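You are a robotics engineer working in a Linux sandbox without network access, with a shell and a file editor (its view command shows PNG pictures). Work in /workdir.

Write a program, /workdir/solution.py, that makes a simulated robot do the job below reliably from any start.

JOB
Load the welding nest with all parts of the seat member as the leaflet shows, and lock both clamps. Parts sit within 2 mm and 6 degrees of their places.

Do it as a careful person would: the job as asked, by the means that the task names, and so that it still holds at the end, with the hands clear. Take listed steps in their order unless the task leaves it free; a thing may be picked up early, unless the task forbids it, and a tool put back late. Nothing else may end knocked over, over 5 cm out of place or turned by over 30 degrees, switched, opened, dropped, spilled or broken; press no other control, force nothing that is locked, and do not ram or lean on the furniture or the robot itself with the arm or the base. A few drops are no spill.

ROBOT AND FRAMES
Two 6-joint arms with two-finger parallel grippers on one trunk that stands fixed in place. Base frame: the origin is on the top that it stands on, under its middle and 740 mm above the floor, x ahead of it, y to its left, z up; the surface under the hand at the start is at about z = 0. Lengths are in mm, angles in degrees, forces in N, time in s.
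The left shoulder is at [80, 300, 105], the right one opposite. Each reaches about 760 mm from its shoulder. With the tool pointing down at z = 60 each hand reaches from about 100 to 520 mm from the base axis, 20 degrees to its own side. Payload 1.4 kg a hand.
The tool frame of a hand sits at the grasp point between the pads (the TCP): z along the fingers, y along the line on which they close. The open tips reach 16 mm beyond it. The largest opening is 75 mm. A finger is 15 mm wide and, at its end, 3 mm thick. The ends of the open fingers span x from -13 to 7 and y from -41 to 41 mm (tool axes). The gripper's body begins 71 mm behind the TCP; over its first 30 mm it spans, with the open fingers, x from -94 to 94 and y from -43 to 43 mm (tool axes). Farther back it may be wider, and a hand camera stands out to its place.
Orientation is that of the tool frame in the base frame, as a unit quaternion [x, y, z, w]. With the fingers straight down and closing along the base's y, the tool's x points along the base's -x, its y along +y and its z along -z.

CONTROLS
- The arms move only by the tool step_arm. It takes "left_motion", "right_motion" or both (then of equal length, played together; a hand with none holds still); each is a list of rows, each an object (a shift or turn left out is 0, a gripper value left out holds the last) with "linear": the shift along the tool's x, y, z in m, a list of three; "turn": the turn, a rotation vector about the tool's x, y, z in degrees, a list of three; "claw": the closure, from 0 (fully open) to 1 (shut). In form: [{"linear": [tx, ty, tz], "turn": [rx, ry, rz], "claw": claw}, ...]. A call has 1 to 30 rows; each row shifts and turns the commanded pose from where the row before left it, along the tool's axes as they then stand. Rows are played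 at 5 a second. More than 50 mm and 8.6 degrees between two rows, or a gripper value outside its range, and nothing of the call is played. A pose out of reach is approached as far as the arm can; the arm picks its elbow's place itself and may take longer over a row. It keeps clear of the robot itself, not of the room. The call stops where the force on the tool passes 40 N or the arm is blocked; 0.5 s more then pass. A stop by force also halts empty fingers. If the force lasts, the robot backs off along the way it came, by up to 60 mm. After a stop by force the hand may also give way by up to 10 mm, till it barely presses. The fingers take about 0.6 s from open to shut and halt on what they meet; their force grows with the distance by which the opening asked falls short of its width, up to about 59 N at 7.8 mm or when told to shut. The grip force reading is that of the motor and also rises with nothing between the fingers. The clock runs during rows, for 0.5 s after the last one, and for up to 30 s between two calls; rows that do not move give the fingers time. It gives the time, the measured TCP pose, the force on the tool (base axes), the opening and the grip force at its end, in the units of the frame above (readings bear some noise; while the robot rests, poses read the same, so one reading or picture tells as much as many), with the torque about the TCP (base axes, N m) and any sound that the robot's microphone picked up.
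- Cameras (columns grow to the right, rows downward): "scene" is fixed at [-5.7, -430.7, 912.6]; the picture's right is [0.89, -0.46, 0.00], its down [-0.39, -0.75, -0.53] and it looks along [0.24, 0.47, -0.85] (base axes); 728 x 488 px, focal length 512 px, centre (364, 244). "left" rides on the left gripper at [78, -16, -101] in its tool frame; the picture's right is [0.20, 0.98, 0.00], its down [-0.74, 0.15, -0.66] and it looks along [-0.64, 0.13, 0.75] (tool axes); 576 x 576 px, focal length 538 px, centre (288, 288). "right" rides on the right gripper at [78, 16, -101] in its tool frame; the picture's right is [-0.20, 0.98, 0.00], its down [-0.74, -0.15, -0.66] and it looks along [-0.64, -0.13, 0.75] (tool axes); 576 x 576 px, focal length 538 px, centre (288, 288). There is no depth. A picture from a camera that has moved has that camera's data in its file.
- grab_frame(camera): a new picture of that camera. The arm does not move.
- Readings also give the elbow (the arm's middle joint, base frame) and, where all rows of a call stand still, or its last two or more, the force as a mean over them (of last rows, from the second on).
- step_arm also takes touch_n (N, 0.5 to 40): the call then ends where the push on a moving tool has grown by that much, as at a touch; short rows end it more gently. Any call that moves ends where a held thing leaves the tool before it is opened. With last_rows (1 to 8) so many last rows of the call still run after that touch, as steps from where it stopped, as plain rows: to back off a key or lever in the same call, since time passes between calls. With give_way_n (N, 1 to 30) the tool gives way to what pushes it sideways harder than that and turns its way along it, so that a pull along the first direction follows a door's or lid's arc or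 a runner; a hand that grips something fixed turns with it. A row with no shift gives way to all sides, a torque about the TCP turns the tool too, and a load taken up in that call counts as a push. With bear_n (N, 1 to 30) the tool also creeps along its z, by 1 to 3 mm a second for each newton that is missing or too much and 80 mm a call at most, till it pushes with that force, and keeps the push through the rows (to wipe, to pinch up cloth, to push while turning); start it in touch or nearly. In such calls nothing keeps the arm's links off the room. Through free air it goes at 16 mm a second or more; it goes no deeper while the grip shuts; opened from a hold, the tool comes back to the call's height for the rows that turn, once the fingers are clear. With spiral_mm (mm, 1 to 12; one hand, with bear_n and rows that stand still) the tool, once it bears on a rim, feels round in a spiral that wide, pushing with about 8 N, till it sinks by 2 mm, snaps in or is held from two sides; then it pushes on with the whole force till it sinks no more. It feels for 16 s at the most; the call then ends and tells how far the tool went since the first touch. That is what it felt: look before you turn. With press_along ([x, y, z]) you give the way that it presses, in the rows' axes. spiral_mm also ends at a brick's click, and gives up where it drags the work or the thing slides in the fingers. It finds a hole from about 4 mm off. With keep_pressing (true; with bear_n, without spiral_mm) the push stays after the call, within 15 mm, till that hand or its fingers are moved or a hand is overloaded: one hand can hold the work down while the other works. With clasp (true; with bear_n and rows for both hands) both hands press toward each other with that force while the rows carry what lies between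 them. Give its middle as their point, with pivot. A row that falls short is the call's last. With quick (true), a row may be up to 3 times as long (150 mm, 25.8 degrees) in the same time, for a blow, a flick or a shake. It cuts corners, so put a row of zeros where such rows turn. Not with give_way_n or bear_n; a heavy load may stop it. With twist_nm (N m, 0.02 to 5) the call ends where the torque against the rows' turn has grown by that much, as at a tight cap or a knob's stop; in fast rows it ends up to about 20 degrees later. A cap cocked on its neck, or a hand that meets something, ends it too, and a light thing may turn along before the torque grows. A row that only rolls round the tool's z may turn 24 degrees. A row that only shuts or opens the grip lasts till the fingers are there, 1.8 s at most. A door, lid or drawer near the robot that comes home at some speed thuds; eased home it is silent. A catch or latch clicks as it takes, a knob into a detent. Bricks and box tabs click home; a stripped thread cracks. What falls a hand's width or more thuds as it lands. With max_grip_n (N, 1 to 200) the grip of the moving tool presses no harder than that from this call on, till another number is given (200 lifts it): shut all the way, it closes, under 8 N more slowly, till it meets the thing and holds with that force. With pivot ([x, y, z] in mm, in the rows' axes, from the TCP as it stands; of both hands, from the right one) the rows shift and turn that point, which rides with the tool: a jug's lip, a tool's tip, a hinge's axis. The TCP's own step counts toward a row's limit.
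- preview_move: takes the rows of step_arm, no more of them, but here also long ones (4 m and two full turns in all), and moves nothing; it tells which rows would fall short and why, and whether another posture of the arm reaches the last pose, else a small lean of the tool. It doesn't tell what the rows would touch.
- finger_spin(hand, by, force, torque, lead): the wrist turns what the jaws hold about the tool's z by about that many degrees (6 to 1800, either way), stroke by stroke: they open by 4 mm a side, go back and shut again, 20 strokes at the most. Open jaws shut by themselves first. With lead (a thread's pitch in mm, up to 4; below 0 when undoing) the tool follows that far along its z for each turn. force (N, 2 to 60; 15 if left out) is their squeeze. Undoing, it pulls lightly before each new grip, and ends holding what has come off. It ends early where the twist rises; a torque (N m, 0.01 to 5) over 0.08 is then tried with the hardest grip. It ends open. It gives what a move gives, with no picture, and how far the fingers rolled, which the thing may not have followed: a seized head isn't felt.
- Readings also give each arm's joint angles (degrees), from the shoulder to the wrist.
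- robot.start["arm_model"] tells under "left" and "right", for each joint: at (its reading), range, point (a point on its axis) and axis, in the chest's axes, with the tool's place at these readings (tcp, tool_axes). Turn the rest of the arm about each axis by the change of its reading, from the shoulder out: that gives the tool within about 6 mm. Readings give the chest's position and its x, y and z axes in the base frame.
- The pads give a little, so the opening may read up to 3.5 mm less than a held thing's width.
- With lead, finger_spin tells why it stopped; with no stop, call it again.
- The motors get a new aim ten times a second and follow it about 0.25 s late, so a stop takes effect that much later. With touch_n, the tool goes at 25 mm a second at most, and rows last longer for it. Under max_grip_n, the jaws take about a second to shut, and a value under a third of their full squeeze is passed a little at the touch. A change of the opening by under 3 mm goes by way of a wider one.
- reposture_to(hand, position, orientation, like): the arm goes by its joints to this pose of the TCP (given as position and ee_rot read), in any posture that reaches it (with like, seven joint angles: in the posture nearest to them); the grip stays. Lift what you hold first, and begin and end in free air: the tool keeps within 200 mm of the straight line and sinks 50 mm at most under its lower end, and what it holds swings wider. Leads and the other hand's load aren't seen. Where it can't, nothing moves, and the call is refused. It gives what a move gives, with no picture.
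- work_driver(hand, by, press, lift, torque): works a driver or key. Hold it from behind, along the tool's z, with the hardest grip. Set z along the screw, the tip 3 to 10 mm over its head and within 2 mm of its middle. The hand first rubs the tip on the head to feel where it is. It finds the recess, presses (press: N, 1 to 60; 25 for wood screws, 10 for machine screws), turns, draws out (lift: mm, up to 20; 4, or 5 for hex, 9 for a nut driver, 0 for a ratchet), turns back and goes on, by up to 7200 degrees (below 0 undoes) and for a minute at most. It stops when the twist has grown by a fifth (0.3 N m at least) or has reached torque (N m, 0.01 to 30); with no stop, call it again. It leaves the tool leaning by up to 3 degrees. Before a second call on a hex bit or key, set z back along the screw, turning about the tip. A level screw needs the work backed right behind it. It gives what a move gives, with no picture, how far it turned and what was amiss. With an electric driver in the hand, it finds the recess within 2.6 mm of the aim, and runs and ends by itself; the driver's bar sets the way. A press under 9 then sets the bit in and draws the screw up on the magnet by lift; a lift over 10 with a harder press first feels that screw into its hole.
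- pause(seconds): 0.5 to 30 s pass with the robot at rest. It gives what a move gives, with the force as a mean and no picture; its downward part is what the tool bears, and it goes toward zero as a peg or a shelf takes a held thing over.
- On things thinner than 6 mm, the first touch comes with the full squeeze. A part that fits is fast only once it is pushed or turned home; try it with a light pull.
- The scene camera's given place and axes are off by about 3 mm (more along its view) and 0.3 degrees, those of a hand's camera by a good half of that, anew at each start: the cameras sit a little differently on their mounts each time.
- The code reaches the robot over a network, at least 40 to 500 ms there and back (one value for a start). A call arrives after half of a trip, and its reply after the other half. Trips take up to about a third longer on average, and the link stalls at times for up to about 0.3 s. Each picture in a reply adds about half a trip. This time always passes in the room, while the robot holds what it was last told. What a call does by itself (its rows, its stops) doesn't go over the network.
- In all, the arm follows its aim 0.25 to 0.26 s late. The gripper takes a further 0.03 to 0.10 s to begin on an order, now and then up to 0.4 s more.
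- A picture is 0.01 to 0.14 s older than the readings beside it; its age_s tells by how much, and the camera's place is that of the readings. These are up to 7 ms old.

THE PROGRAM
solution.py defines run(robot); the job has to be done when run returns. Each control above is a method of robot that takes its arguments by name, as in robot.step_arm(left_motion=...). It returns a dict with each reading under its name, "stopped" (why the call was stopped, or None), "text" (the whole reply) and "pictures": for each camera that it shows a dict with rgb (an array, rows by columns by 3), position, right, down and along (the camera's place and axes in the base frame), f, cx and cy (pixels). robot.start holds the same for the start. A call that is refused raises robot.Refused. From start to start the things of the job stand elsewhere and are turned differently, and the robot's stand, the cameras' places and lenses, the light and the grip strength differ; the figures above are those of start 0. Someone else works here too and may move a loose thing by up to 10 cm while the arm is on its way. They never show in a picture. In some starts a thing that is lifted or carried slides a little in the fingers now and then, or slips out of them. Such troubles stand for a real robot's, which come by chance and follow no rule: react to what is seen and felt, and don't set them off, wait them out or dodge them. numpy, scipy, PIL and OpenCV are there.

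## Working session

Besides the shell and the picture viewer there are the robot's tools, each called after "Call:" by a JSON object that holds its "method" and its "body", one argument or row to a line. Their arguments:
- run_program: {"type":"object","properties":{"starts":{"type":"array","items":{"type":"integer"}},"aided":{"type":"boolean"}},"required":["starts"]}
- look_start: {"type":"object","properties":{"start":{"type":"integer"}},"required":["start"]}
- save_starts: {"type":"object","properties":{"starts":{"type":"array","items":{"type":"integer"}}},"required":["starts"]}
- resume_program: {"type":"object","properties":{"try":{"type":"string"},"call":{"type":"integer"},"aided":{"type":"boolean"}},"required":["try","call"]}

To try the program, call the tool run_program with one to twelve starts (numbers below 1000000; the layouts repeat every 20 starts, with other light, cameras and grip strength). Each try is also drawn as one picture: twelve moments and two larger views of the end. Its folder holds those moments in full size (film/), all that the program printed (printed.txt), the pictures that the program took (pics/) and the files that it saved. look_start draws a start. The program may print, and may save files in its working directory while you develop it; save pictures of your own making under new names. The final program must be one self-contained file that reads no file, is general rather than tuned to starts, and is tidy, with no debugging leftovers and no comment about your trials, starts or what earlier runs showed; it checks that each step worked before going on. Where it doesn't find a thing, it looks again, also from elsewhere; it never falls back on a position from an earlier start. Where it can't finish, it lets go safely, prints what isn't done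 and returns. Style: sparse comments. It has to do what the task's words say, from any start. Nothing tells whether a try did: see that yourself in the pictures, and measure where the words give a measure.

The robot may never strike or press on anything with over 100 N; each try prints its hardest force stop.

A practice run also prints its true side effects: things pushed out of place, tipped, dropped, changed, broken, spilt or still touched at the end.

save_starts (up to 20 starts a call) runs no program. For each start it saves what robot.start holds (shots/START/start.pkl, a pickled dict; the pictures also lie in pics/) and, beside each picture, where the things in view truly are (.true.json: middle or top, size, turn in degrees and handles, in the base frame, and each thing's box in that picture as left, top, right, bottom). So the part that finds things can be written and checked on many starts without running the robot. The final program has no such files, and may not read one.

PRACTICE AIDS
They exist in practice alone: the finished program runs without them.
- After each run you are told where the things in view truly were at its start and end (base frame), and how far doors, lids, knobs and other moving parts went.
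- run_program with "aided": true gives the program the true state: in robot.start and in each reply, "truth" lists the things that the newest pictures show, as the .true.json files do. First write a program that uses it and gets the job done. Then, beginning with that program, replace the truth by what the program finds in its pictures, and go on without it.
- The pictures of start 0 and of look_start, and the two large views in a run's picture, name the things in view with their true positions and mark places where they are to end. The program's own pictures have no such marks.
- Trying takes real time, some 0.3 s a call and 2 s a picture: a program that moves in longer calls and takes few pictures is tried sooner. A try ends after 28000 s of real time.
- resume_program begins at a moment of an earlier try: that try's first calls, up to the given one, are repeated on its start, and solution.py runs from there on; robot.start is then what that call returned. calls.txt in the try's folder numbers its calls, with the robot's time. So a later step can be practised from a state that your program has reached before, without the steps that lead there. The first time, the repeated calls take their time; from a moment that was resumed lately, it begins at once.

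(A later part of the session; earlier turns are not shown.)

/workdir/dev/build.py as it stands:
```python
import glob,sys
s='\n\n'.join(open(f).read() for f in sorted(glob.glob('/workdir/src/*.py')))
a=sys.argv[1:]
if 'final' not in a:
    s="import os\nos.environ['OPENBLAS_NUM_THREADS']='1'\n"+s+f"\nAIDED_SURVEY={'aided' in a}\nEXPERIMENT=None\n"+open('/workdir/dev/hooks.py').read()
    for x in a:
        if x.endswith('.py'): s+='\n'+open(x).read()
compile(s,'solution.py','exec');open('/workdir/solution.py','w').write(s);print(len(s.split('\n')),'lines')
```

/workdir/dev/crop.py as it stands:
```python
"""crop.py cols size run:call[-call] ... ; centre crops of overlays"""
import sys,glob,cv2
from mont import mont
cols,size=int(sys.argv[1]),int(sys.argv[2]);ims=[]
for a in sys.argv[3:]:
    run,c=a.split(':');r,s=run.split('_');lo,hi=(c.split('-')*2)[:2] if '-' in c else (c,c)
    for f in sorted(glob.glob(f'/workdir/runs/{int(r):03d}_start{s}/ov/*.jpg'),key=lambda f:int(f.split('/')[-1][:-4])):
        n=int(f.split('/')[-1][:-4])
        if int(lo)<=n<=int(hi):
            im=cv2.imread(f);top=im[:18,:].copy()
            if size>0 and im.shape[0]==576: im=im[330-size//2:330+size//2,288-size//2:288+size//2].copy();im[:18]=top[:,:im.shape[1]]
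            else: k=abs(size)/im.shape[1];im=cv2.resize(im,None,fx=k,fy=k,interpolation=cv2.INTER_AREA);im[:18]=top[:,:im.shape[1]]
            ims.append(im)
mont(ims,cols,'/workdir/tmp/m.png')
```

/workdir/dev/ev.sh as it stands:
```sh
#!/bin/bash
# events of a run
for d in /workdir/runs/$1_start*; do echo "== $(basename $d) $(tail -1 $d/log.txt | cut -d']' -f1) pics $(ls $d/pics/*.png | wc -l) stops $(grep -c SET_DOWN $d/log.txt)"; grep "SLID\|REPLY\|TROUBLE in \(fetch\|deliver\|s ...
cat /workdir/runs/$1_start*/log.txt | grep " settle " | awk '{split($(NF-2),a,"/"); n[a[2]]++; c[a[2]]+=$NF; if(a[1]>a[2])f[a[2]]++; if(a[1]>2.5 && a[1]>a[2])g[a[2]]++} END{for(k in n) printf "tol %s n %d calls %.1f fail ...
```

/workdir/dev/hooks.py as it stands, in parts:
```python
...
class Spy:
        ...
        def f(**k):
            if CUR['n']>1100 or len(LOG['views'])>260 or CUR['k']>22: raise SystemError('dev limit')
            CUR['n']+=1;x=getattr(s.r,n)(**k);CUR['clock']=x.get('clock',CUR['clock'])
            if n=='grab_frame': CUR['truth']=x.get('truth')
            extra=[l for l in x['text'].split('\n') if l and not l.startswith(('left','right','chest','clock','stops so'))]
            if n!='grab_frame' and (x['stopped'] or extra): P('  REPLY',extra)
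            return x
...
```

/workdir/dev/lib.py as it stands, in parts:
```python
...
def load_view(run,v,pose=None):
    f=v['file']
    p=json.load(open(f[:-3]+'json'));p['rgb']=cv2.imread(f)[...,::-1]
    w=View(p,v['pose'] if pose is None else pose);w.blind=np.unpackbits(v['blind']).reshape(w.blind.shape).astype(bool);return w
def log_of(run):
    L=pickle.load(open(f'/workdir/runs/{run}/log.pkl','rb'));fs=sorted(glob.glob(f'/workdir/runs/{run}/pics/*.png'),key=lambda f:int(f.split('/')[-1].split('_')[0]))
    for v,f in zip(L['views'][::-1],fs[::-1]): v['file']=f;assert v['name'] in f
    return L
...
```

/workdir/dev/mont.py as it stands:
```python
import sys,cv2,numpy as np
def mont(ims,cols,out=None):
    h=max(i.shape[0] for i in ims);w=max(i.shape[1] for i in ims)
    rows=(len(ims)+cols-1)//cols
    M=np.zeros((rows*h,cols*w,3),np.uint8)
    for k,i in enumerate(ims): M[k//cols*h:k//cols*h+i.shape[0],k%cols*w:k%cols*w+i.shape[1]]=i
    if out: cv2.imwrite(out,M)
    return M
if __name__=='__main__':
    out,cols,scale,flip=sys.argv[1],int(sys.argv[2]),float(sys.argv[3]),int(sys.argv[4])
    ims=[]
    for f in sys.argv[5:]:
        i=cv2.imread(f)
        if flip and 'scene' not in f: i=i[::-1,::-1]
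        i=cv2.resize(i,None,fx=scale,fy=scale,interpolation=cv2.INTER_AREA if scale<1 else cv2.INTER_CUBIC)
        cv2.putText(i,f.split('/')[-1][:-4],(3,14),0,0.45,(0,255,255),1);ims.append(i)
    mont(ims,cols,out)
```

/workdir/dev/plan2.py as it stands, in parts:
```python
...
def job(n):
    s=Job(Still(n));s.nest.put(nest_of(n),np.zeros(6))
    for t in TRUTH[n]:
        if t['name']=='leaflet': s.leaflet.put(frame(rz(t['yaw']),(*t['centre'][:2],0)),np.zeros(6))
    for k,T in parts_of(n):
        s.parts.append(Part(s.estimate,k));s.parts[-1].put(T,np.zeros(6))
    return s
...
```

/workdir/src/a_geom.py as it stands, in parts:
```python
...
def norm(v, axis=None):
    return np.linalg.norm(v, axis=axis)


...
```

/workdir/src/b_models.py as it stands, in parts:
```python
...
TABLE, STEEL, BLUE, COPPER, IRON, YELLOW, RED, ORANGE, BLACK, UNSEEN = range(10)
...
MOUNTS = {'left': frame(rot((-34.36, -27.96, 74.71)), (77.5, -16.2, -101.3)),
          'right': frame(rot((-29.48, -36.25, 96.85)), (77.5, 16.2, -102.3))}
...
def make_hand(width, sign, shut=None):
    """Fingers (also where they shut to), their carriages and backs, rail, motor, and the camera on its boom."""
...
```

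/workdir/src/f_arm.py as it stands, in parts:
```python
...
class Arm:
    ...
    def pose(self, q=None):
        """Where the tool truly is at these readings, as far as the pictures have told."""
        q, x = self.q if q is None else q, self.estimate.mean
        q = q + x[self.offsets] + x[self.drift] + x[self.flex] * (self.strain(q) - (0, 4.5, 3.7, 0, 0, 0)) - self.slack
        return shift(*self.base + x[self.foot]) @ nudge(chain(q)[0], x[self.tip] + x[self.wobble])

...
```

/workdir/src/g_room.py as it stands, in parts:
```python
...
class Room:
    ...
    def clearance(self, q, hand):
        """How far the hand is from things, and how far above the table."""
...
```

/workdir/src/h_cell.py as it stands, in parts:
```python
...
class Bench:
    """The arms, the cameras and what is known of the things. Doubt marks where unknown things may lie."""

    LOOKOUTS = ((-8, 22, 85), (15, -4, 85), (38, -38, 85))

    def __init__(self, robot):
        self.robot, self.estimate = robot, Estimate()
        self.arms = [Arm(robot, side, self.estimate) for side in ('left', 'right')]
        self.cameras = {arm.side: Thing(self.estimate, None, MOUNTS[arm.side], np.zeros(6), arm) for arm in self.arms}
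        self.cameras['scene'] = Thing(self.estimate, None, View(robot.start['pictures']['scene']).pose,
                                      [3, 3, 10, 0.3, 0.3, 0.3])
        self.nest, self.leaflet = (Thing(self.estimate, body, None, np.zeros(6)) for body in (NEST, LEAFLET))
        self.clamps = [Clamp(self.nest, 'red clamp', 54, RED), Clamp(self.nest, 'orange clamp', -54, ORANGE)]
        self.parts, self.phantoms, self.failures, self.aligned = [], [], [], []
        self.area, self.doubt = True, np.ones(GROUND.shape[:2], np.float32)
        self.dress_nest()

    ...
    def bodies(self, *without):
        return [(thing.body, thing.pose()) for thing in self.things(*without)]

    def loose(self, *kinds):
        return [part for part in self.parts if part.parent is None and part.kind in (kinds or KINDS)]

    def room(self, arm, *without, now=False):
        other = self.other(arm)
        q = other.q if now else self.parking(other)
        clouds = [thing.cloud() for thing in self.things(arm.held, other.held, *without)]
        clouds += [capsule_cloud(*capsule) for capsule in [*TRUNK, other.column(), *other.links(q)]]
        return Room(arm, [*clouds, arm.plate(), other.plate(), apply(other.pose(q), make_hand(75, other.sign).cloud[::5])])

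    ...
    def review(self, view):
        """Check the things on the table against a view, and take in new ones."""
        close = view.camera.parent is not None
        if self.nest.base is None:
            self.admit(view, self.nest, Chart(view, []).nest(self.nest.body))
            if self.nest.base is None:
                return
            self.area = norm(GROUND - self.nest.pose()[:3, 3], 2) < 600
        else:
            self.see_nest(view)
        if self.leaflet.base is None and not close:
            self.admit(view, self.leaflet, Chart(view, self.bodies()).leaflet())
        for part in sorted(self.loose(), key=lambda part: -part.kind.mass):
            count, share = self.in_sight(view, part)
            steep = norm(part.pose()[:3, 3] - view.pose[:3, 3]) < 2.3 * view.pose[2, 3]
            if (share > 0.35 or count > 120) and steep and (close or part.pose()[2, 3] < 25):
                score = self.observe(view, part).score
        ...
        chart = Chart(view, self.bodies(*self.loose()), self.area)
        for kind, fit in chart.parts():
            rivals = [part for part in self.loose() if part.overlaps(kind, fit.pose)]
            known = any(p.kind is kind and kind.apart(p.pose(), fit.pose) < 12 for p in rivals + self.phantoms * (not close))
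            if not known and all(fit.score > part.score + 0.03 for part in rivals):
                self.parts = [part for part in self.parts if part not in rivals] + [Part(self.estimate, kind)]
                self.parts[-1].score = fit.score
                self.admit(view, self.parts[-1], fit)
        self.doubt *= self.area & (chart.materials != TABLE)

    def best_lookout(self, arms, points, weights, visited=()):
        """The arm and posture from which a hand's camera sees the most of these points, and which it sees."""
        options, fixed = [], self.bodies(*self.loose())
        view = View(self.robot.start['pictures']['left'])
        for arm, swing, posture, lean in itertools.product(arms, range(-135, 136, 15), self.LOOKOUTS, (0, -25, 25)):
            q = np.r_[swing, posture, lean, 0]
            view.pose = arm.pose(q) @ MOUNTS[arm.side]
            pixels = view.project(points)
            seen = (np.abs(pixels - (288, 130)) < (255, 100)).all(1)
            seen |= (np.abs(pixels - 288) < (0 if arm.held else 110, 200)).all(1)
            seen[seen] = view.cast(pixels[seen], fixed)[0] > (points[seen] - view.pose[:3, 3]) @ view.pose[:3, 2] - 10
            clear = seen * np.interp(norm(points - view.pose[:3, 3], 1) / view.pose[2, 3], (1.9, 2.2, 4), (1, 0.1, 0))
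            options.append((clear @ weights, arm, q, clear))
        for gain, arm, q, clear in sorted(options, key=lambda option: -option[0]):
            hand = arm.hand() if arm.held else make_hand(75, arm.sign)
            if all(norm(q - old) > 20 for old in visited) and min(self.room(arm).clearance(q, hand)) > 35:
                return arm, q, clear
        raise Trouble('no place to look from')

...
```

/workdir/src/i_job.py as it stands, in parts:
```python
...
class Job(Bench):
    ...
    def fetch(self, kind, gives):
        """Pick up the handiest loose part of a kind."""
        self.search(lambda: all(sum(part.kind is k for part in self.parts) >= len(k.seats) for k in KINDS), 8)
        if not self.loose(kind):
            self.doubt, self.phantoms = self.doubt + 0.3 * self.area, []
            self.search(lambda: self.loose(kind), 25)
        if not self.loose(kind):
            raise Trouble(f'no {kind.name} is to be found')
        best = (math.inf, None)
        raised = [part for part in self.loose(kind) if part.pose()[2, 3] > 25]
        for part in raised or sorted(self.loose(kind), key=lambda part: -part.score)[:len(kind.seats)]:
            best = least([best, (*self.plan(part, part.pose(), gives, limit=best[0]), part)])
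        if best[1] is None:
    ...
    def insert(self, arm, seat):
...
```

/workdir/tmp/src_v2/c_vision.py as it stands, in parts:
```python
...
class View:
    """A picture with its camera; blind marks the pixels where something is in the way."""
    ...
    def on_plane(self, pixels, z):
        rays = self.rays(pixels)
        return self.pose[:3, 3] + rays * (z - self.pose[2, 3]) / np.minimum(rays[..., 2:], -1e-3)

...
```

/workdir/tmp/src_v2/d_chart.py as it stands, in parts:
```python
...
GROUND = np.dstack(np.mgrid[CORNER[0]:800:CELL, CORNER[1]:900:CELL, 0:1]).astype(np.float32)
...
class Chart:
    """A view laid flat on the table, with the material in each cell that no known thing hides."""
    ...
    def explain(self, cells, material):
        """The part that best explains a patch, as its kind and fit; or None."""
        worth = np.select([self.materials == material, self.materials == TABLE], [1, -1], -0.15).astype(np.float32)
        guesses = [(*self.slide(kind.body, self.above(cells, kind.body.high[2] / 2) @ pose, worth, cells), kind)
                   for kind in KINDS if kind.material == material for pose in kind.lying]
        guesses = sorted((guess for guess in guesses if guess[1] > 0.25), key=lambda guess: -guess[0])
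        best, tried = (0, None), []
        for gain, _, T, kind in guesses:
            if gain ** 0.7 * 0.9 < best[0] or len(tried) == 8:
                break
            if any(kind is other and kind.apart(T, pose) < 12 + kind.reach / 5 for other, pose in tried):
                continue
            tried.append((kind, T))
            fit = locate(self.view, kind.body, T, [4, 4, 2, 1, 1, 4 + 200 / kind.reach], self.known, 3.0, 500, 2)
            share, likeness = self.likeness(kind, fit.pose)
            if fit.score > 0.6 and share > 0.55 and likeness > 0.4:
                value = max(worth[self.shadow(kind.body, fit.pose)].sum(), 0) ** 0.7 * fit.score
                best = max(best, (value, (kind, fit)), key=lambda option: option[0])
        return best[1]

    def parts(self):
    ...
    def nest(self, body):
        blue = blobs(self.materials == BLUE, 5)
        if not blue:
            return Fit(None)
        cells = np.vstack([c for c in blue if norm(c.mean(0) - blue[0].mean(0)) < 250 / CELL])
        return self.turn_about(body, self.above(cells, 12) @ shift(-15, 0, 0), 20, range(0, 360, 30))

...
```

Call:
{"method": "run_program", "body": {
  "starts": [7,18,3,17],
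  "aided": true
}}

```text
start 7: the program ran to its end; ended at 1342 s after 681 calls; force stops 0; side effects: none; picture: runs/020_start7/film.png
truly, at the start (base frame, mm): narrow channel middle [177.0, 18.0, 9.0], turned -88.0 degrees; flanged pressing middle [358.0, 216.0, 18.0], turned 161.0 degrees; crush tube middle [455.0, -149.0, 16.0], turned 118.0 degrees; seat bracket middle [187.0, -199.0, 15.0], turned 69.0 degrees; crush tube middle [540.0, -225.0, 16.0], turned -79.0 degrees; seat bracket middle [354.0, -423.0, 15.0], turned -171.0 degrees; yellow weld nut middle [512.0, -383.0, 5.0], turned 39.0 degrees; yellow weld nut middle [84.0, -596.0, 5.0], turned 6.0 degrees; yellow weld nut middle [258.0, -373.0, 5.0], turned 68.0 degrees; yellow weld nut middle [212.0, -411.0, 5.0], turned -115.0 degrees; orange nest clamp middle [417.0, -254.0, 106.0], turned to 98.0 degrees (shut -3.0, open 98.0); red nest clamp middle [417.0, -146.0, 106.0], turned to 98.0 degrees (shut -3.0, open 98.0); notebook middle [730.0, 350.0, 7.0], turned -98.0 degrees; leaflet middle [700.0, -252.0, 133.0], turned -86.0 degrees
truly, at the end (base frame, mm): narrow channel middle [315.0, -200.0, 39.0], turned -90.0 degrees; flanged pressing middle [315.0, -200.0, 48.0], turned 90.0 degrees; seat bracket middle [315.0, -142.0, 82.0], turned 90.0 degrees; seat bracket middle [315.0, -258.0, 82.0], turned -90.0 degrees; yellow weld nut middle [315.0, -120.0, 74.0], turned 60.0 degrees; yellow weld nut middle [315.0, -280.0, 74.0], turned -60.0 degrees; yellow weld nut middle [315.0, -172.0, 74.0], turned -60.0 degrees; yellow weld nut middle [315.0, -228.0, 74.0], turned -120.0 degrees
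truly, parts that move: orange nest clamp turns from -3 (shut) to 98 (open) degrees: 98 at the start, -0.2 to 98 on the way, -0.2 at the end; red nest clamp turns from -3 (shut) to 98 (open) degrees: 98 at the start, -0.2 to 98 on the way, -0.2 at the end
All parts are loaded and both clamps are locked.

start 18: the program ran to its end; ended at 1279 s after 696 calls; force stops 0; side effects: none; picture: runs/020_start18/film.png
truly, at the start (base frame, mm): narrow channel middle [145.0, -50.0, 9.0], turned 102.0 degrees; short stiffener middle [410.0, 2.0, 16.0], turned 45.0 degrees; flanged pressing middle [446.0, 168.0, 18.0], turned 172.0 degrees; crush tube middle [452.0, -151.0, 16.0], turned 48.0 degrees; seat bracket middle [499.0, -271.0, 15.0], turned 55.0 degrees; crush tube middle [482.0, -384.0, 16.0], turned 83.0 degrees; seat bracket middle [193.0, -573.0, 15.0], turned -88.0 degrees; yellow weld nut middle [259.0, -468.0, 5.0], turned -56.0 degrees; yellow weld nut middle [342.0, -392.0, 5.0], turned 161.0 degrees; yellow weld nut middle [336.0, -563.0, 5.0], turned 6.0 degrees; yellow weld nut middle [147.0, -479.0, 5.0], turned -60.0 degrees; notebook middle [730.0, 350.0, 7.0], turned -98.0 degrees; orange nest clamp middle [417.0, -254.0, 106.0], turned to 98.0 degrees (shut -3.0, open 98.0); red nest clamp middle [417.0, -146.0, 106.0], turned to 98.0 degrees (shut -3.0, open 98.0)
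truly, at the end (base frame, mm): narrow channel middle [315.0, -200.0, 39.0], turned 90.0 degrees; flanged pressing middle [315.0, -200.0, 48.0], turned 90.0 degrees; seat bracket middle [315.0, -142.0, 82.0], turned 90.0 degrees; seat bracket middle [315.0, -258.0, 82.0], turned -90.0 degrees; yellow weld nut middle [315.0, -280.0, 74.0], turned 0.0 degrees; yellow weld nut middle [315.0, -172.0, 74.0], turned 0.0 degrees; yellow weld nut middle [315.0, -120.0, 74.0], turned 60.0 degrees; yellow weld nut middle [315.0, -228.0, 74.0], turned -120.0 degrees
truly, parts that move: orange nest clamp turns from -3 (shut) to 98 (open) degrees: 98 at the start, -0.2 to 98 on the way, -0.2 at the end; red nest clamp turns from -3 (shut) to 98 (open) degrees: 98 at the start, -0.2 to 98 on the way, -0.2 at the end
All parts are loaded and both clamps are locked.

start 3: the program ran to its end; ended at 1336 s after 651 calls; force stops 0; side effects: none; picture: runs/020_start3/film.png
truly, at the start (base frame, mm): narrow channel middle [119.0, 505.0, 9.0], turned 138.0 degrees; short stiffener middle [523.0, 389.0, 16.0], turned -62.0 degrees; flanged pressing middle [426.0, 583.0, 18.0], turned -88.0 degrees; crush tube middle [202.0, 234.0, 16.0], turned 44.0 degrees; seat bracket middle [214.0, -10.0, 15.0], turned 92.0 degrees; crush tube middle [449.0, 305.0, 16.0], turned 179.0 degrees; seat bracket middle [218.0, -126.0, 15.0], turned 75.0 degrees; yellow weld nut middle [558.0, 154.0, 5.0], turned -177.0 degrees; yellow weld nut middle [406.0, 57.0, 5.0], turned -39.0 degrees; orange nest clamp middle [417.0, 246.0, 106.0], turned to 98.0 degrees (shut -3.0, open 98.0); red nest clamp middle [417.0, 354.0, 106.0], turned to 98.0 degrees (shut -3.0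, open 98.0); leaflet middle [688.0, 389.0, 133.0], turned -91.0 degrees
truly, at the end (base frame, mm): narrow channel middle [315.0, 300.0, 39.0], turned -90.0 degrees; flanged pressing middle [315.0, 300.0, 48.0], turned -90.0 degrees; seat bracket middle [315.0, 242.0, 82.0], turned -90.0 degrees; seat bracket middle [315.0, 358.0, 82.0], turned 90.0 degrees; yellow weld nut middle [315.0, 272.0, 74.0], turned -120.0 degrees; yellow weld nut middle [315.0, 220.0, 74.0], turned 0.0 degrees; yellow weld nut middle [315.0, 328.0, 74.0], turned -59.0 degrees; yellow weld nut middle [315.0, 380.0, 74.0], turned 0.0 degrees; long copper arm middle [185.0, -878.0, 20.0], turned -90.0 degrees
truly, parts that move: orange nest clamp turns from -3 (shut) to 98 (open) degrees: 98 at the start, -0.2 to 98 on the way, -0.2 at the end; red nest clamp turns from -3 (shut) to 98 (open) degrees: 98 at the start, -0.2 to 98 on the way, -0.2 at the end
All parts are loaded and both clamps are locked.

start 17: the program ran to its end; ended at 195 s after 84 calls; force stops 0; side effects: none; picture: runs/020_start17/film.png
truly, at the start (base frame, mm): narrow channel middle [131.0, 478.0, 9.0], turned -179.0 degrees; short stiffener middle [506.0, 253.0, 16.0], turned -116.0 degrees; flanged pressing middle [423.0, 591.0, 18.0], turned 97.0 degrees; crush tube middle [127.0, 247.0, 16.0], turned 134.0 degrees; seat bracket middle [326.0, 16.0, 15.0], turned -167.0 degrees; crush tube middle [446.0, 224.0, 16.0], turned 95.0 degrees; seat bracket middle [123.0, -32.0, 15.0], turned -8.0 degrees; yellow weld nut middle [130.0, 178.0, 5.0], turned 52.0 degrees; yellow weld nut middle [325.0, -139.0, 5.0], turned 168.0 degrees; yellow weld nut middle [237.0, -114.0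, 5.0], turned -156.0 degrees; yellow weld nut middle [228.0, 79.0, 5.0], turned -3.0 degrees; red nest clamp middle [367.0, 304.0, 106.0], turned to 98.0 degrees (shut -3.0, open 98.0); orange nest clamp middle [367.0, 196.0, 106.0], turned to 98.0 degrees (shut -3.0, open 98.0); leaflet middle [672.0, 291.0, 133.0], turned -90.0 degrees
truly, at the end (base frame, mm): narrow channel middle [131.0, 478.0, 9.0], turned -179.0 degrees; short stiffener middle [506.0, 253.0, 16.0], turned -116.0 degrees; flanged pressing middle [423.0, 591.0, 18.0], turned 97.0 degrees; crush tube middle [127.0, 247.0, 16.0], turned 134.0 degrees; crush tube middle [446.0, 224.0, 16.0], turned 95.0 degrees; seat bracket middle [123.0, -32.0, 15.0], turned -8.0 degrees; yellow weld nut middle [130.0, 178.0, 5.0], turned 52.0 degrees; yellow weld nut middle [325.0, -139.0, 5.0], turned 168.0 degrees; yellow weld nut middle [237.0, -114.0, 5.0], turned -156.0 degrees; yellow weld nut middle [228.0, 79.0, 5.0], turned -3.0 degrees; orange nest clamp middle [367.0, 196.0, 106.0], turned to 98.0 degrees (shut -3.0, open 98.0); red nest clamp middle [367.0, 304.0, 106.0], turned to 98.0 degrees (shut -3.0, open 98.0)
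truly, parts that move: red nest clamp turns from -3 (shut) to 98 (open) degrees: 98 at the start, 98 to 98 on the way, 98 at the end; orange nest clamp turns from -3 (shut) to 98 (open) degrees: 98 at the start, 98 to 98 on the way, 98 at the end
EXC 84 SystemError('dev limit')
```

```bash
cd /workdir; dev/ev.sh 020 170 12; grep -v "anchor\|see \(nut\|tube\|brack\|stiff\|press\)" runs/020_start17/log.txt | cut -c1-210 | head -40; grep -h anchor runs/020_start[37]/log.txt | sed 's/.*anchor//' | tr -d '[]' | awk '{n=sqrt($1^2+$2^2+$3^2); s+=n; if(n>3)b++; if(n>m)m=n} END{print NR,s/NR,b,m}'
```

```text
== 020_start17 [84 t195 c29 pics 31 stops 0
    if CUR['n']>1100 or len(LOG['views'])>260 or CUR['k']>22: raise SystemError('dev limit')
SystemError: dev limit
== 020_start18 [696 t1279 c136 pics 151 stops 1
[335 t608 c86]   TROUBLE in deliver : the flanged pressing lies awkwardly in the fingers
== 020_start3 [651 t1336 c142 pics 159 stops 0
== 020_start7 [681 t1342 c135 pics 151 stops 1
[102 t209 c26]   TROUBLE in fetch : the crush tube is not where it was
tol 1.2 n 23 calls 2.9 fail 0 bad 0; tol 0.8 n 12 calls 3.7 fail 0 bad 0; tol 0.9 n 40 calls 4.3 fail 5 bad 2; tol 2.0 n 41 calls 1.6 fail 2 bad 1; tol 1.5 n 35 calls 1.7 fail 0 bad 0; tol 2 n 14 calls 0.4 fail 0 bad 0; tol 2.5 n 37 calls 0.5 fail 0 bad 0; tol 3 n 14 calls 0.1 fail 0 bad 0; 
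[3 t0 c4]   review scene NEW nut(127,175;0.81) nut(225,76;0.77) nut(235,-116;0.81) pressing(420,589;0.89) stiffener(503,251;0.70) bracket(117,-34;0.82) bracket(327,14;0.76) tube(124,244;0.79)  [0, 1, 1, 1, 2, 3
[8 t15 c5]   review scene   [0, 1, 1, 1, 2, 3] doubt 1417
[8 t15 c5] LOAD narrow channel 
[12 t26 c6]     see nest 0.71 n669 d [ 2.8 12.2  7.5  2.   0.2 -1.3] 
[12 t26 c6]     see lever 0.80 n48 d [ 0.4  1.1  1.2 -0.1  0.6 -0. ] 
[12 t26 c6]     clamp red clamp True 98.0 truth [98.0]
[12 t26 c7]     see nest 0.71 n626 d [-0.5  0.1 -0.2 -0.1 -0.  -0. ] 
[12 t26 c7]     see lever 0.73 n106 d [ 1.6  2.3  2.4  0.2 -0.  -0.2] 
[12 t26 c7]     clamp orange clamp True 98.0 truth [98.0]
[12 t26 c7] FETCH narrow channel 
[13 t26 c8]   review scene NEW nut(323,-141;0.84)  [0, 1, 1, 1, 2, 4] doubt 1279
[16 t33 c9]     see nest 0.73 n688 d [-3.5  1.5  1.7  0.1  0.1  0.1] 
[19 t37 c9]     see nest 0.53 n78 d [ 3.1  0.1  1.7  0.6 -0.3 -1. ] 
[19 t37 c9]   review right   [0, 1, 1, 1, 2, 4] doubt 1166
[20 t37 c10]   review scene   [0, 1, 1, 1, 2, 4] doubt 1164
[26 t54 c12]     see nest 0.70 n645 d [-1.8  1.4  0.4  0.7  1.  -1.2] 
[29 t59 c12]   review left   [0, 1, 1, 1, 2, 4] doubt 1031
[33 t70 c13]   review left   [0, 1, 1, 1, 2, 4] doubt 927
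[36 t78 c14]     see nest 0.87 n85 d [ 0.5 -0.5 -3.1 -0.9  0.3  0.2] 
[36 t78 c14]   review left   [0, 1, 1, 1, 2, 4] doubt 836
[37 t78 c15]   review scene   [0, 1, 1, 1, 2, 4] doubt 834
[40 t88 c17]   review left   [0, 1, 1, 1, 2, 4] doubt 769
[43 t96 c18]   review left   [0, 1, 1, 1, 2, 4] doubt 723
[46 t104 c19]   review left   [0, 1, 1, 1, 2, 4] doubt 676
[47 t104 c20]   review scene   [0, 1, 1, 1, 2, 4] doubt 666
[54 t126 c21]     see nest 0.73 n521 d [-0.2 -2.1 -2.2 -0.3  0.4  0.2] 
[54 t126 c22]   review right   [0, 1, 1, 1, 2, 4] doubt 628
[55 t126 c22]   review scene   [0, 1, 1, 1, 2, 4] doubt 1110
[58 t132 c23]   review right   [0, 1, 1, 1, 2, 4] doubt 1053
[59 t132 c25]   review scene   [0, 1, 1, 1, 2, 4] doubt 1035
[65 t148 c26]   review left NEW bracket(56,478;0.62)  [0, 1, 1, 1, 3, 4] doubt 978
[68 t154 c26]   review left   [0, 1, 1, 1, 3, 4] doubt 923
[74 t171 c27]     see nest 0.57 n110 d [-1.5  0.2  3.   0.3 -0.2 -0.4] 
[74 t171 c27]   review right   [0, 1, 1, 1, 3, 4] doubt 880
[75 t171 c28]   review scene   [0, 1, 1, 1, 3, 4] doubt 844
[81 t188 c28]   review left   [0, 1, 1, 1, 3, 4] doubt 796
[84 t195 c29]   review left   [0, 1, 1, 1, 3, 4] doubt 758
[84 t195 c29] Traceback (most recent call last):
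  File "solution.py", line 1954, in run
    try: (EXPERIMENT or _run)(Spy(robot))
144 0.771146 7 5.01398
```

```bash
cd /workdir; python3 dev/crop.py 4 -400 20_17:8-8 20_17:29-29 20_17:33-33 20_17:36-36 20_17:40-40 20_17:43-43 20_17:46-46 20_17:65-68 20_17:81-84 20_17:55-55
```

```text
(no output)
```

View /workdir/tmp/m.png

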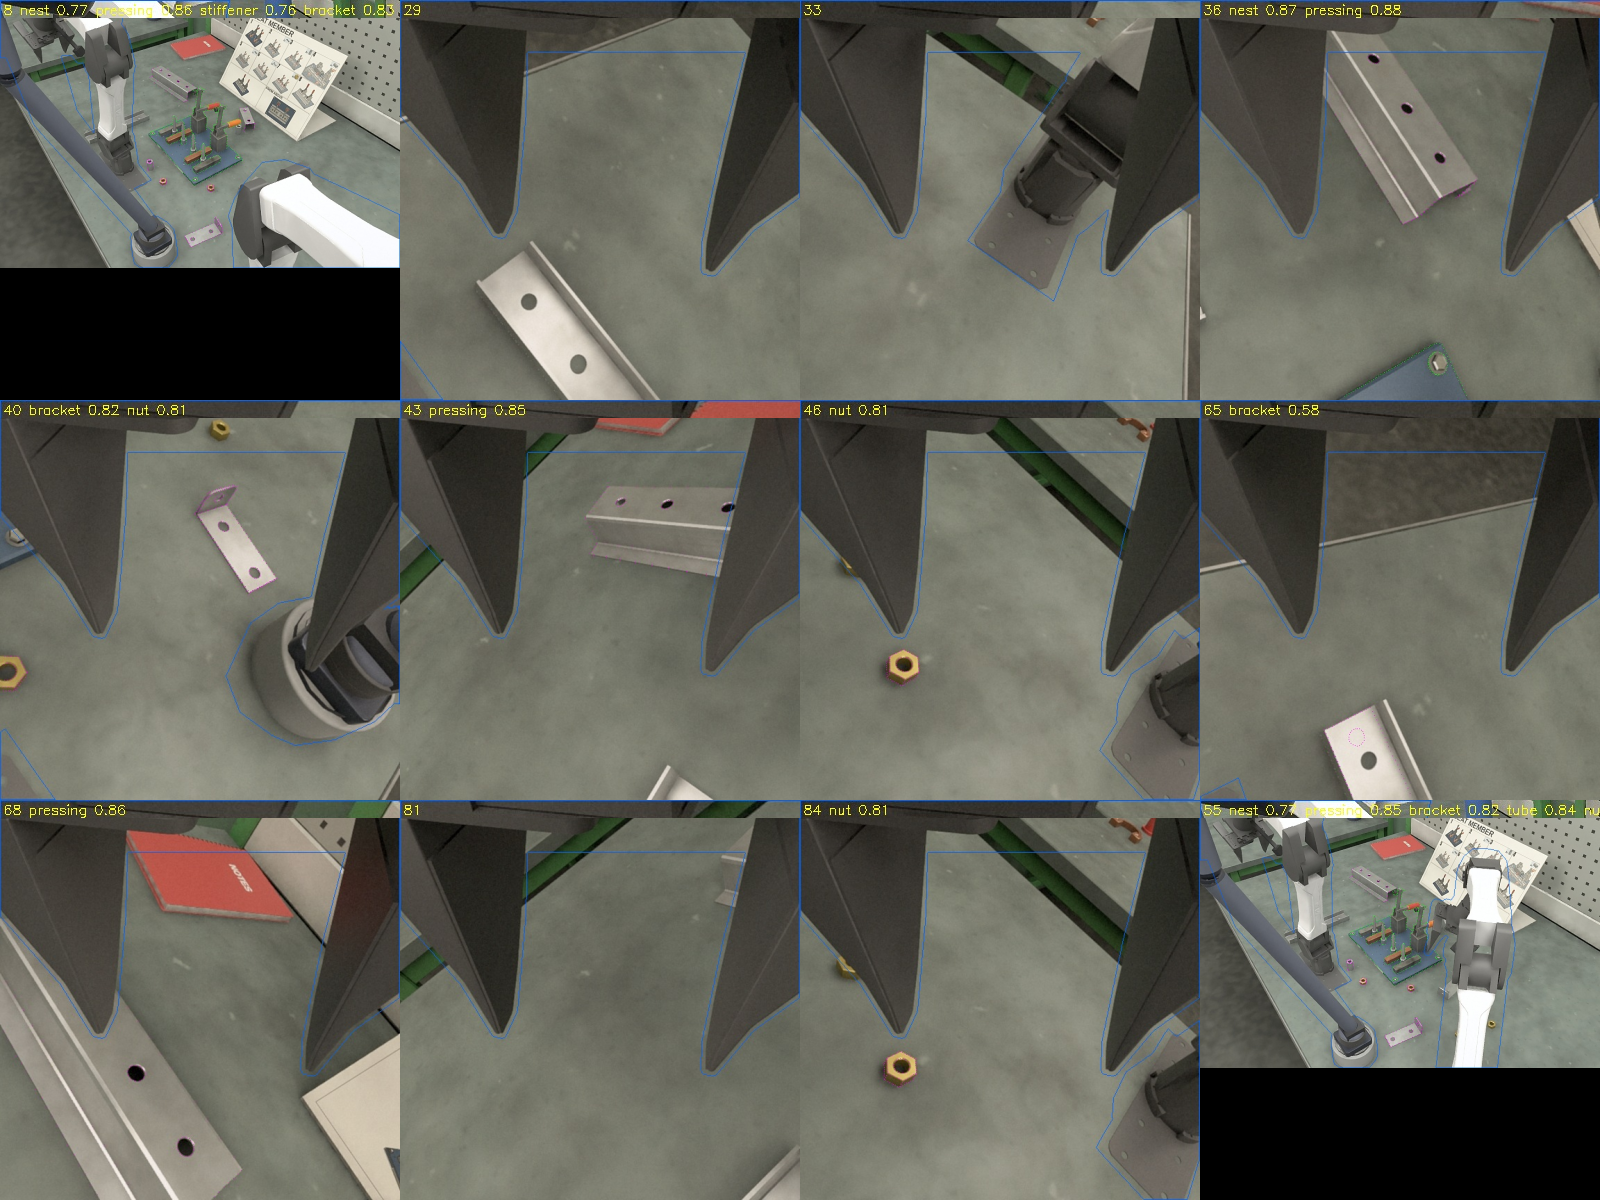

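```bash
cd /workdir; python3 - <<'E'
import sys;sys.path.insert(0,'/workdir/dev');from ed import *
sub('d_chart.py','if fit.score > 0.6 and share > 0.55 and likeness > 0.4:','if fit.score > np.interp(share, (0.28, 0.3, 0.55, 0.6), (1, 0.7, 0.68, 0.6)) and likeness > 0.4:')
sub('h_cell.py','''            self.area = norm(GROUND - self.nest.pose()[:3, 3], 2) < 600
''','''            away = norm(GROUND - self.nest.pose()[:3, 3], 2)
            self.area = away < 620
            self.odds = self.odds * np.interp(away, (250, 620), (1.5, 0.2)) * self.area
            self.doubt = self.odds.copy()
''','''        self.area, self.doubt = True, np.ones(GROUND.shape[:2], np.float32)
''','''        reach = np.min([norm(GROUND[..., :2] - arm.base[:2], 2) for arm in self.arms], 0)
        self.odds = np.interp(reach, (80, 120, 560, 680), (0, 1, 1, 0)) * np.interp(GROUND[..., 0], (-20, 60), (0, 1))
        self.area, self.doubt = True, self.odds.copy()
''','''        self.doubt *= self.area & (chart.materials != TABLE)
''','''        self.doubt *= chart.materials != TABLE
        unexplained = cv2.blur(np.isin(chart.materials, (STEEL, YELLOW)).astype(np.float32), (41, 41))
        self.doubt *= 1 + 4 * np.minimum(unexplained, 0.25)
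''','''        for arm, swing, posture, lean in itertools.product(arms, range(-135, 136, 15), self.LOOKOUTS, (0, -25, 25)):
            q = np.r_[swing, posture, lean, 0]
''','''        for arm, swing, posture, wrist in itertools.product(arms, range(-135, 136, 15), self.LOOKOUTS, self.WRISTS):
            q = np.r_[swing, posture, wrist]
''','''(38, -38, 85))
''','''(38, -38, 85))
    WRISTS = ((0, 0), (-25, 0), (25, 0), (-20, -80), (20, 80))
''')
sub('i_job.py','self.doubt + 0.3 * self.area, []','self.doubt + 0.1 * self.odds, []')
E
cat > dev/t1.py <<'E'
from plan2 import *
s=job(17);a=s.arms[0]
for p in s.LOOKOUTS:
  for w in s.WRISTS:
    q=np.r_[0,p,w];C=a.pose(q)@MOUNTS['left'];v=View(s.robot.start['pictures']['left'],C)
    print(p,w,'tcp',(a.pose(q)[:3,3]-a.base*(1,1,0)).round(),'cam z',C[2,3].round(),'along',C[:3,2].round(2),'sees',(v.on_plane(np.array([[288,30],[288,288],[288,480]]),0)-a.base)[:,:2].round().tolist(),np.round(s.room(a).clearance(np.r_[90,p,w],make_hand(75,1))))
L=log_of('020_start17')
for v in L['views']:
    if v['n'] in (29,65,8,43):
        w=load_view('',v);print(v['n'],[(k.name,f.pose[:2,3].round(),round(f.score,2)) for k,f in Chart(w,s.bodies(*s.loose())).parts()])
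E
python3 dev/t1.py; cat dev/det1.py
```

```text
(-8, 22, 85) (0, 0) tcp [155.   0. 135.] cam z 247.0 along [ 0.52  0.14 -0.84] sees [[122.0, -1.0], [247.0, 25.0], [406.0, 57.0]] [ 34. 119.]
(-8, 22, 85) (-25, 0) tcp [157. -70. 151.] cam z 260.0 along [ 0.52 -0.19 -0.83] sees [[130.0, -140.0], [260.0, -102.0], [407.0, -59.0]] [ 43. 121.]
(-8, 22, 85) (25, 0) tcp [157.  70. 151.] cam z 246.0 along [ 0.54  0.45 -0.71] sees [[130.0, 143.0], [281.0, 166.0], [491.0, 199.0]] [ 31. 120.]
(-8, 22, 85) (-20, -80) tcp [195. -97. 154.] cam z 274.0 along [-0.17  0.36 -0.92] sees [[169.0, -159.0], [166.0, -29.0], [162.0, 105.0]] [ 60. 134.]
(-8, 22, 85) (20, 80) tcp [195.  97. 154.] cam z 277.0 along [ 0.11 -0.32 -0.94] sees [[171.0, 159.0], [215.0, 39.0], [259.0, -81.0]] [ 60. 135.]
(15, -4, 85) (0, 0) tcp [272.   0. 137.] cam z 246.0 along [ 0.56  0.14 -0.82] sees [[245.0, -1.0], [375.0, 26.0], [548.0, 61.0]] [ 60. 122.]
(15, -4, 85) (-25, 0) tcp [274. -70. 153.] cam z 259.0 along [ 0.56 -0.19 -0.81] sees [[253.0, -140.0], [388.0, -104.0], [548.0, -60.0]] [ 60. 123.]
(15, -4, 85) (25, 0) tcp [274.  70. 153.] cam z 245.0 along [ 0.57  0.45 -0.69] sees [[254.0, 143.0], [411.0, 171.0], [646.0, 214.0]] [ 60. 122.]
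(15, -4, 85) (-20, -80) tcp [311. -97. 158.] cam z 279.0 along [-0.13  0.36 -0.92] sees [[292.0, -159.0], [289.0, -28.0], [285.0, 107.0]] [ 60. 140.]
(15, -4, 85) (20, 80) tcp [311.  97. 158.] cam z 281.0 along [ 0.15 -0.32 -0.94] sees [[295.0, 159.0], [339.0, 37.0], [385.0, -87.0]] [ 60. 141.]
(38, -38, 85) (0, 0) tcp [405.   0. 127.] cam z 222.0 along [ 0.7   0.14 -0.7 ] sees [[399.0, -2.0], [543.0, 28.0], [794.0, 80.0]] [ 60. 112.]
(38, -38, 85) (-25, 0) tcp [404. -70. 143.] cam z 235.0 along [ 0.7  -0.19 -0.69] sees [[408.0, -136.0], [558.0, -107.0], [787.0, -64.0]] [ 60. 112.]
(38, -38, 85) (25, 0) tcp [404.  70. 143.] cam z 221.0 along [ 0.69  0.45 -0.57] sees [[408.0, 137.0], [588.0, 186.0], [980.0, 291.0]] [ 60. 112.]
(38, -38, 85) (-20, -80) tcp [439. -97. 155.] cam z 277.0 along [ 0.05  0.36 -0.93] sees [[449.0, -159.0], [446.0, -30.0], [443.0, 102.0]] [ 60. 134.]
(38, -38, 85) (20, 80) tcp [439.  97. 155.] cam z 272.0 along [ 0.32 -0.32 -0.89] sees [[451.0, 159.0], [498.0, 35.0], [548.0, -97.0]] [ 60. 133.]
8 [('yellow weld nut', array([127., 175.]), 0.81), ('yellow weld nut', array([225.,  76.]), 0.84), ('flanged pressing', array([420., 589.]), 0.86), ('short stiffener', array([504., 252.]), 0.72), ('seat bracket', array([117., -34.]), 0.82), ('crush tube', array([124., 244.]), 0.83)]
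29 [('narrow channel', array([128., 477.]), 0.81)]
43 [('flanged pressing', array([414., 590.]), 0.84)]
65 []
from data import *
ims=[];tot=[0,0,0]
cases=[('s',n) for n in eval(sys.argv[1])] if len(sys.argv)>1 else [('r',n) for n in (0,1,2,3,4,5,6,7,8,10)]
for k,n in cases:
    r=Still(n);b=Bench(r)
    if k=='r':
        L=log_of(f'012_start{n}');v=[v for v in L['views'] if v['name']=='scene'][-1]
        p=json.load(open(v['file'][:-3]+'json'));p['rgb']=cv2.imread(v['file'])[...,::-1];r.start['pictures']['scene']=p
        for a,q in zip(b.arms,v['q']): a.q=q
    t=time.time();w=b.look('scene');c=Chart(w,[]);N=c.nest(b.nest.body);t1=time.time();c.known=[(b.nest.body,N.pose)];F=c.leaflet();t2=time.time()
    lf=([t for t in TRUTH[n%20] if t['name']=='leaflet']+[dict(centre=F.pose[:3,3],yaw=yaw_of(F.pose))])[0]
    line=f"{n} nest {N.score:.2f} {norm(gap(nest_of(n),N.pose)):.0f} leaf {F.score:.2f} {norm(F.pose[:2,3]-lf['centre'][:2]):.0f} {wrap(yaw_of(F.pose)-lf['yaw']):.0f}|"
    c=Chart(w,[(b.nest.body,N.pose),(LEAFLET,F.pose)],abs(GROUND[...,1]-N.pose[1,3])<600);vis=[c.likeness(k,T) for k,T in parts_of(n)];mats=c.materials.copy();found=list(c.parts([]));t3=time.time();hit=set();bad=0
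    for kind,f in found:
        d=[kind.apart(T,f.pose) if k is kind else 999 for k,T in parts_of(n)];i=int(np.argmin(d))
        if d[i]<(45 if kind is NUT else 33): hit.add(i);line+=f' {f.score*100:.0f}';tot[0]+=1
        else: line+=f' FALSE {kind.name} {f.pose[:2,3].round()} {f.score:.2f} d{d[i]:.0f}';bad=1;tot[1]+=1
    for i,(k,T) in enumerate(parts_of(n)):
        if i not in hit and vis[i][0]>.65: line+=f' MISS {k.name} {T[:2,3].round()} {np.round(vis[i],2)}';bad=1;tot[2]+=1
    if bad: print(line,f'| t {t1-t:.1f} {t2-t1:.1f} {t3-t2:.1f}')
    if bad or N.score<.5 or F.score<.5: im=draw(w,[(k.body,f.pose) for k,f in found]+[(b.nest.body,N.pose),(LEAFLET,F.pose)],1,spacing=1.5);cv2.putText(im,str(n),(5,20),0,.7,(0,255,255));ims.append(im)
print(tot)
if ims: mont(ims[:4],2,'tmp/m.png')
```

```bash
cd /workdir; python3 - <<'E'
import sys;sys.path.insert(0,'/workdir/dev');from ed import *
sub('h_cell.py','self.doubt *= 1 + 4 * np.minimum(unexplained, 0.25)','self.doubt += 4 * np.minimum(unexplained, 0.25) * self.doubt * (self.doubt < 2)',
'((-8, 22, 85),','((-7, 21, 85),','clearance(q, hand)) > 35','clearance(q, hand)) > 30')
E
python3 dev/build.py
```

```text
1969 lines
```

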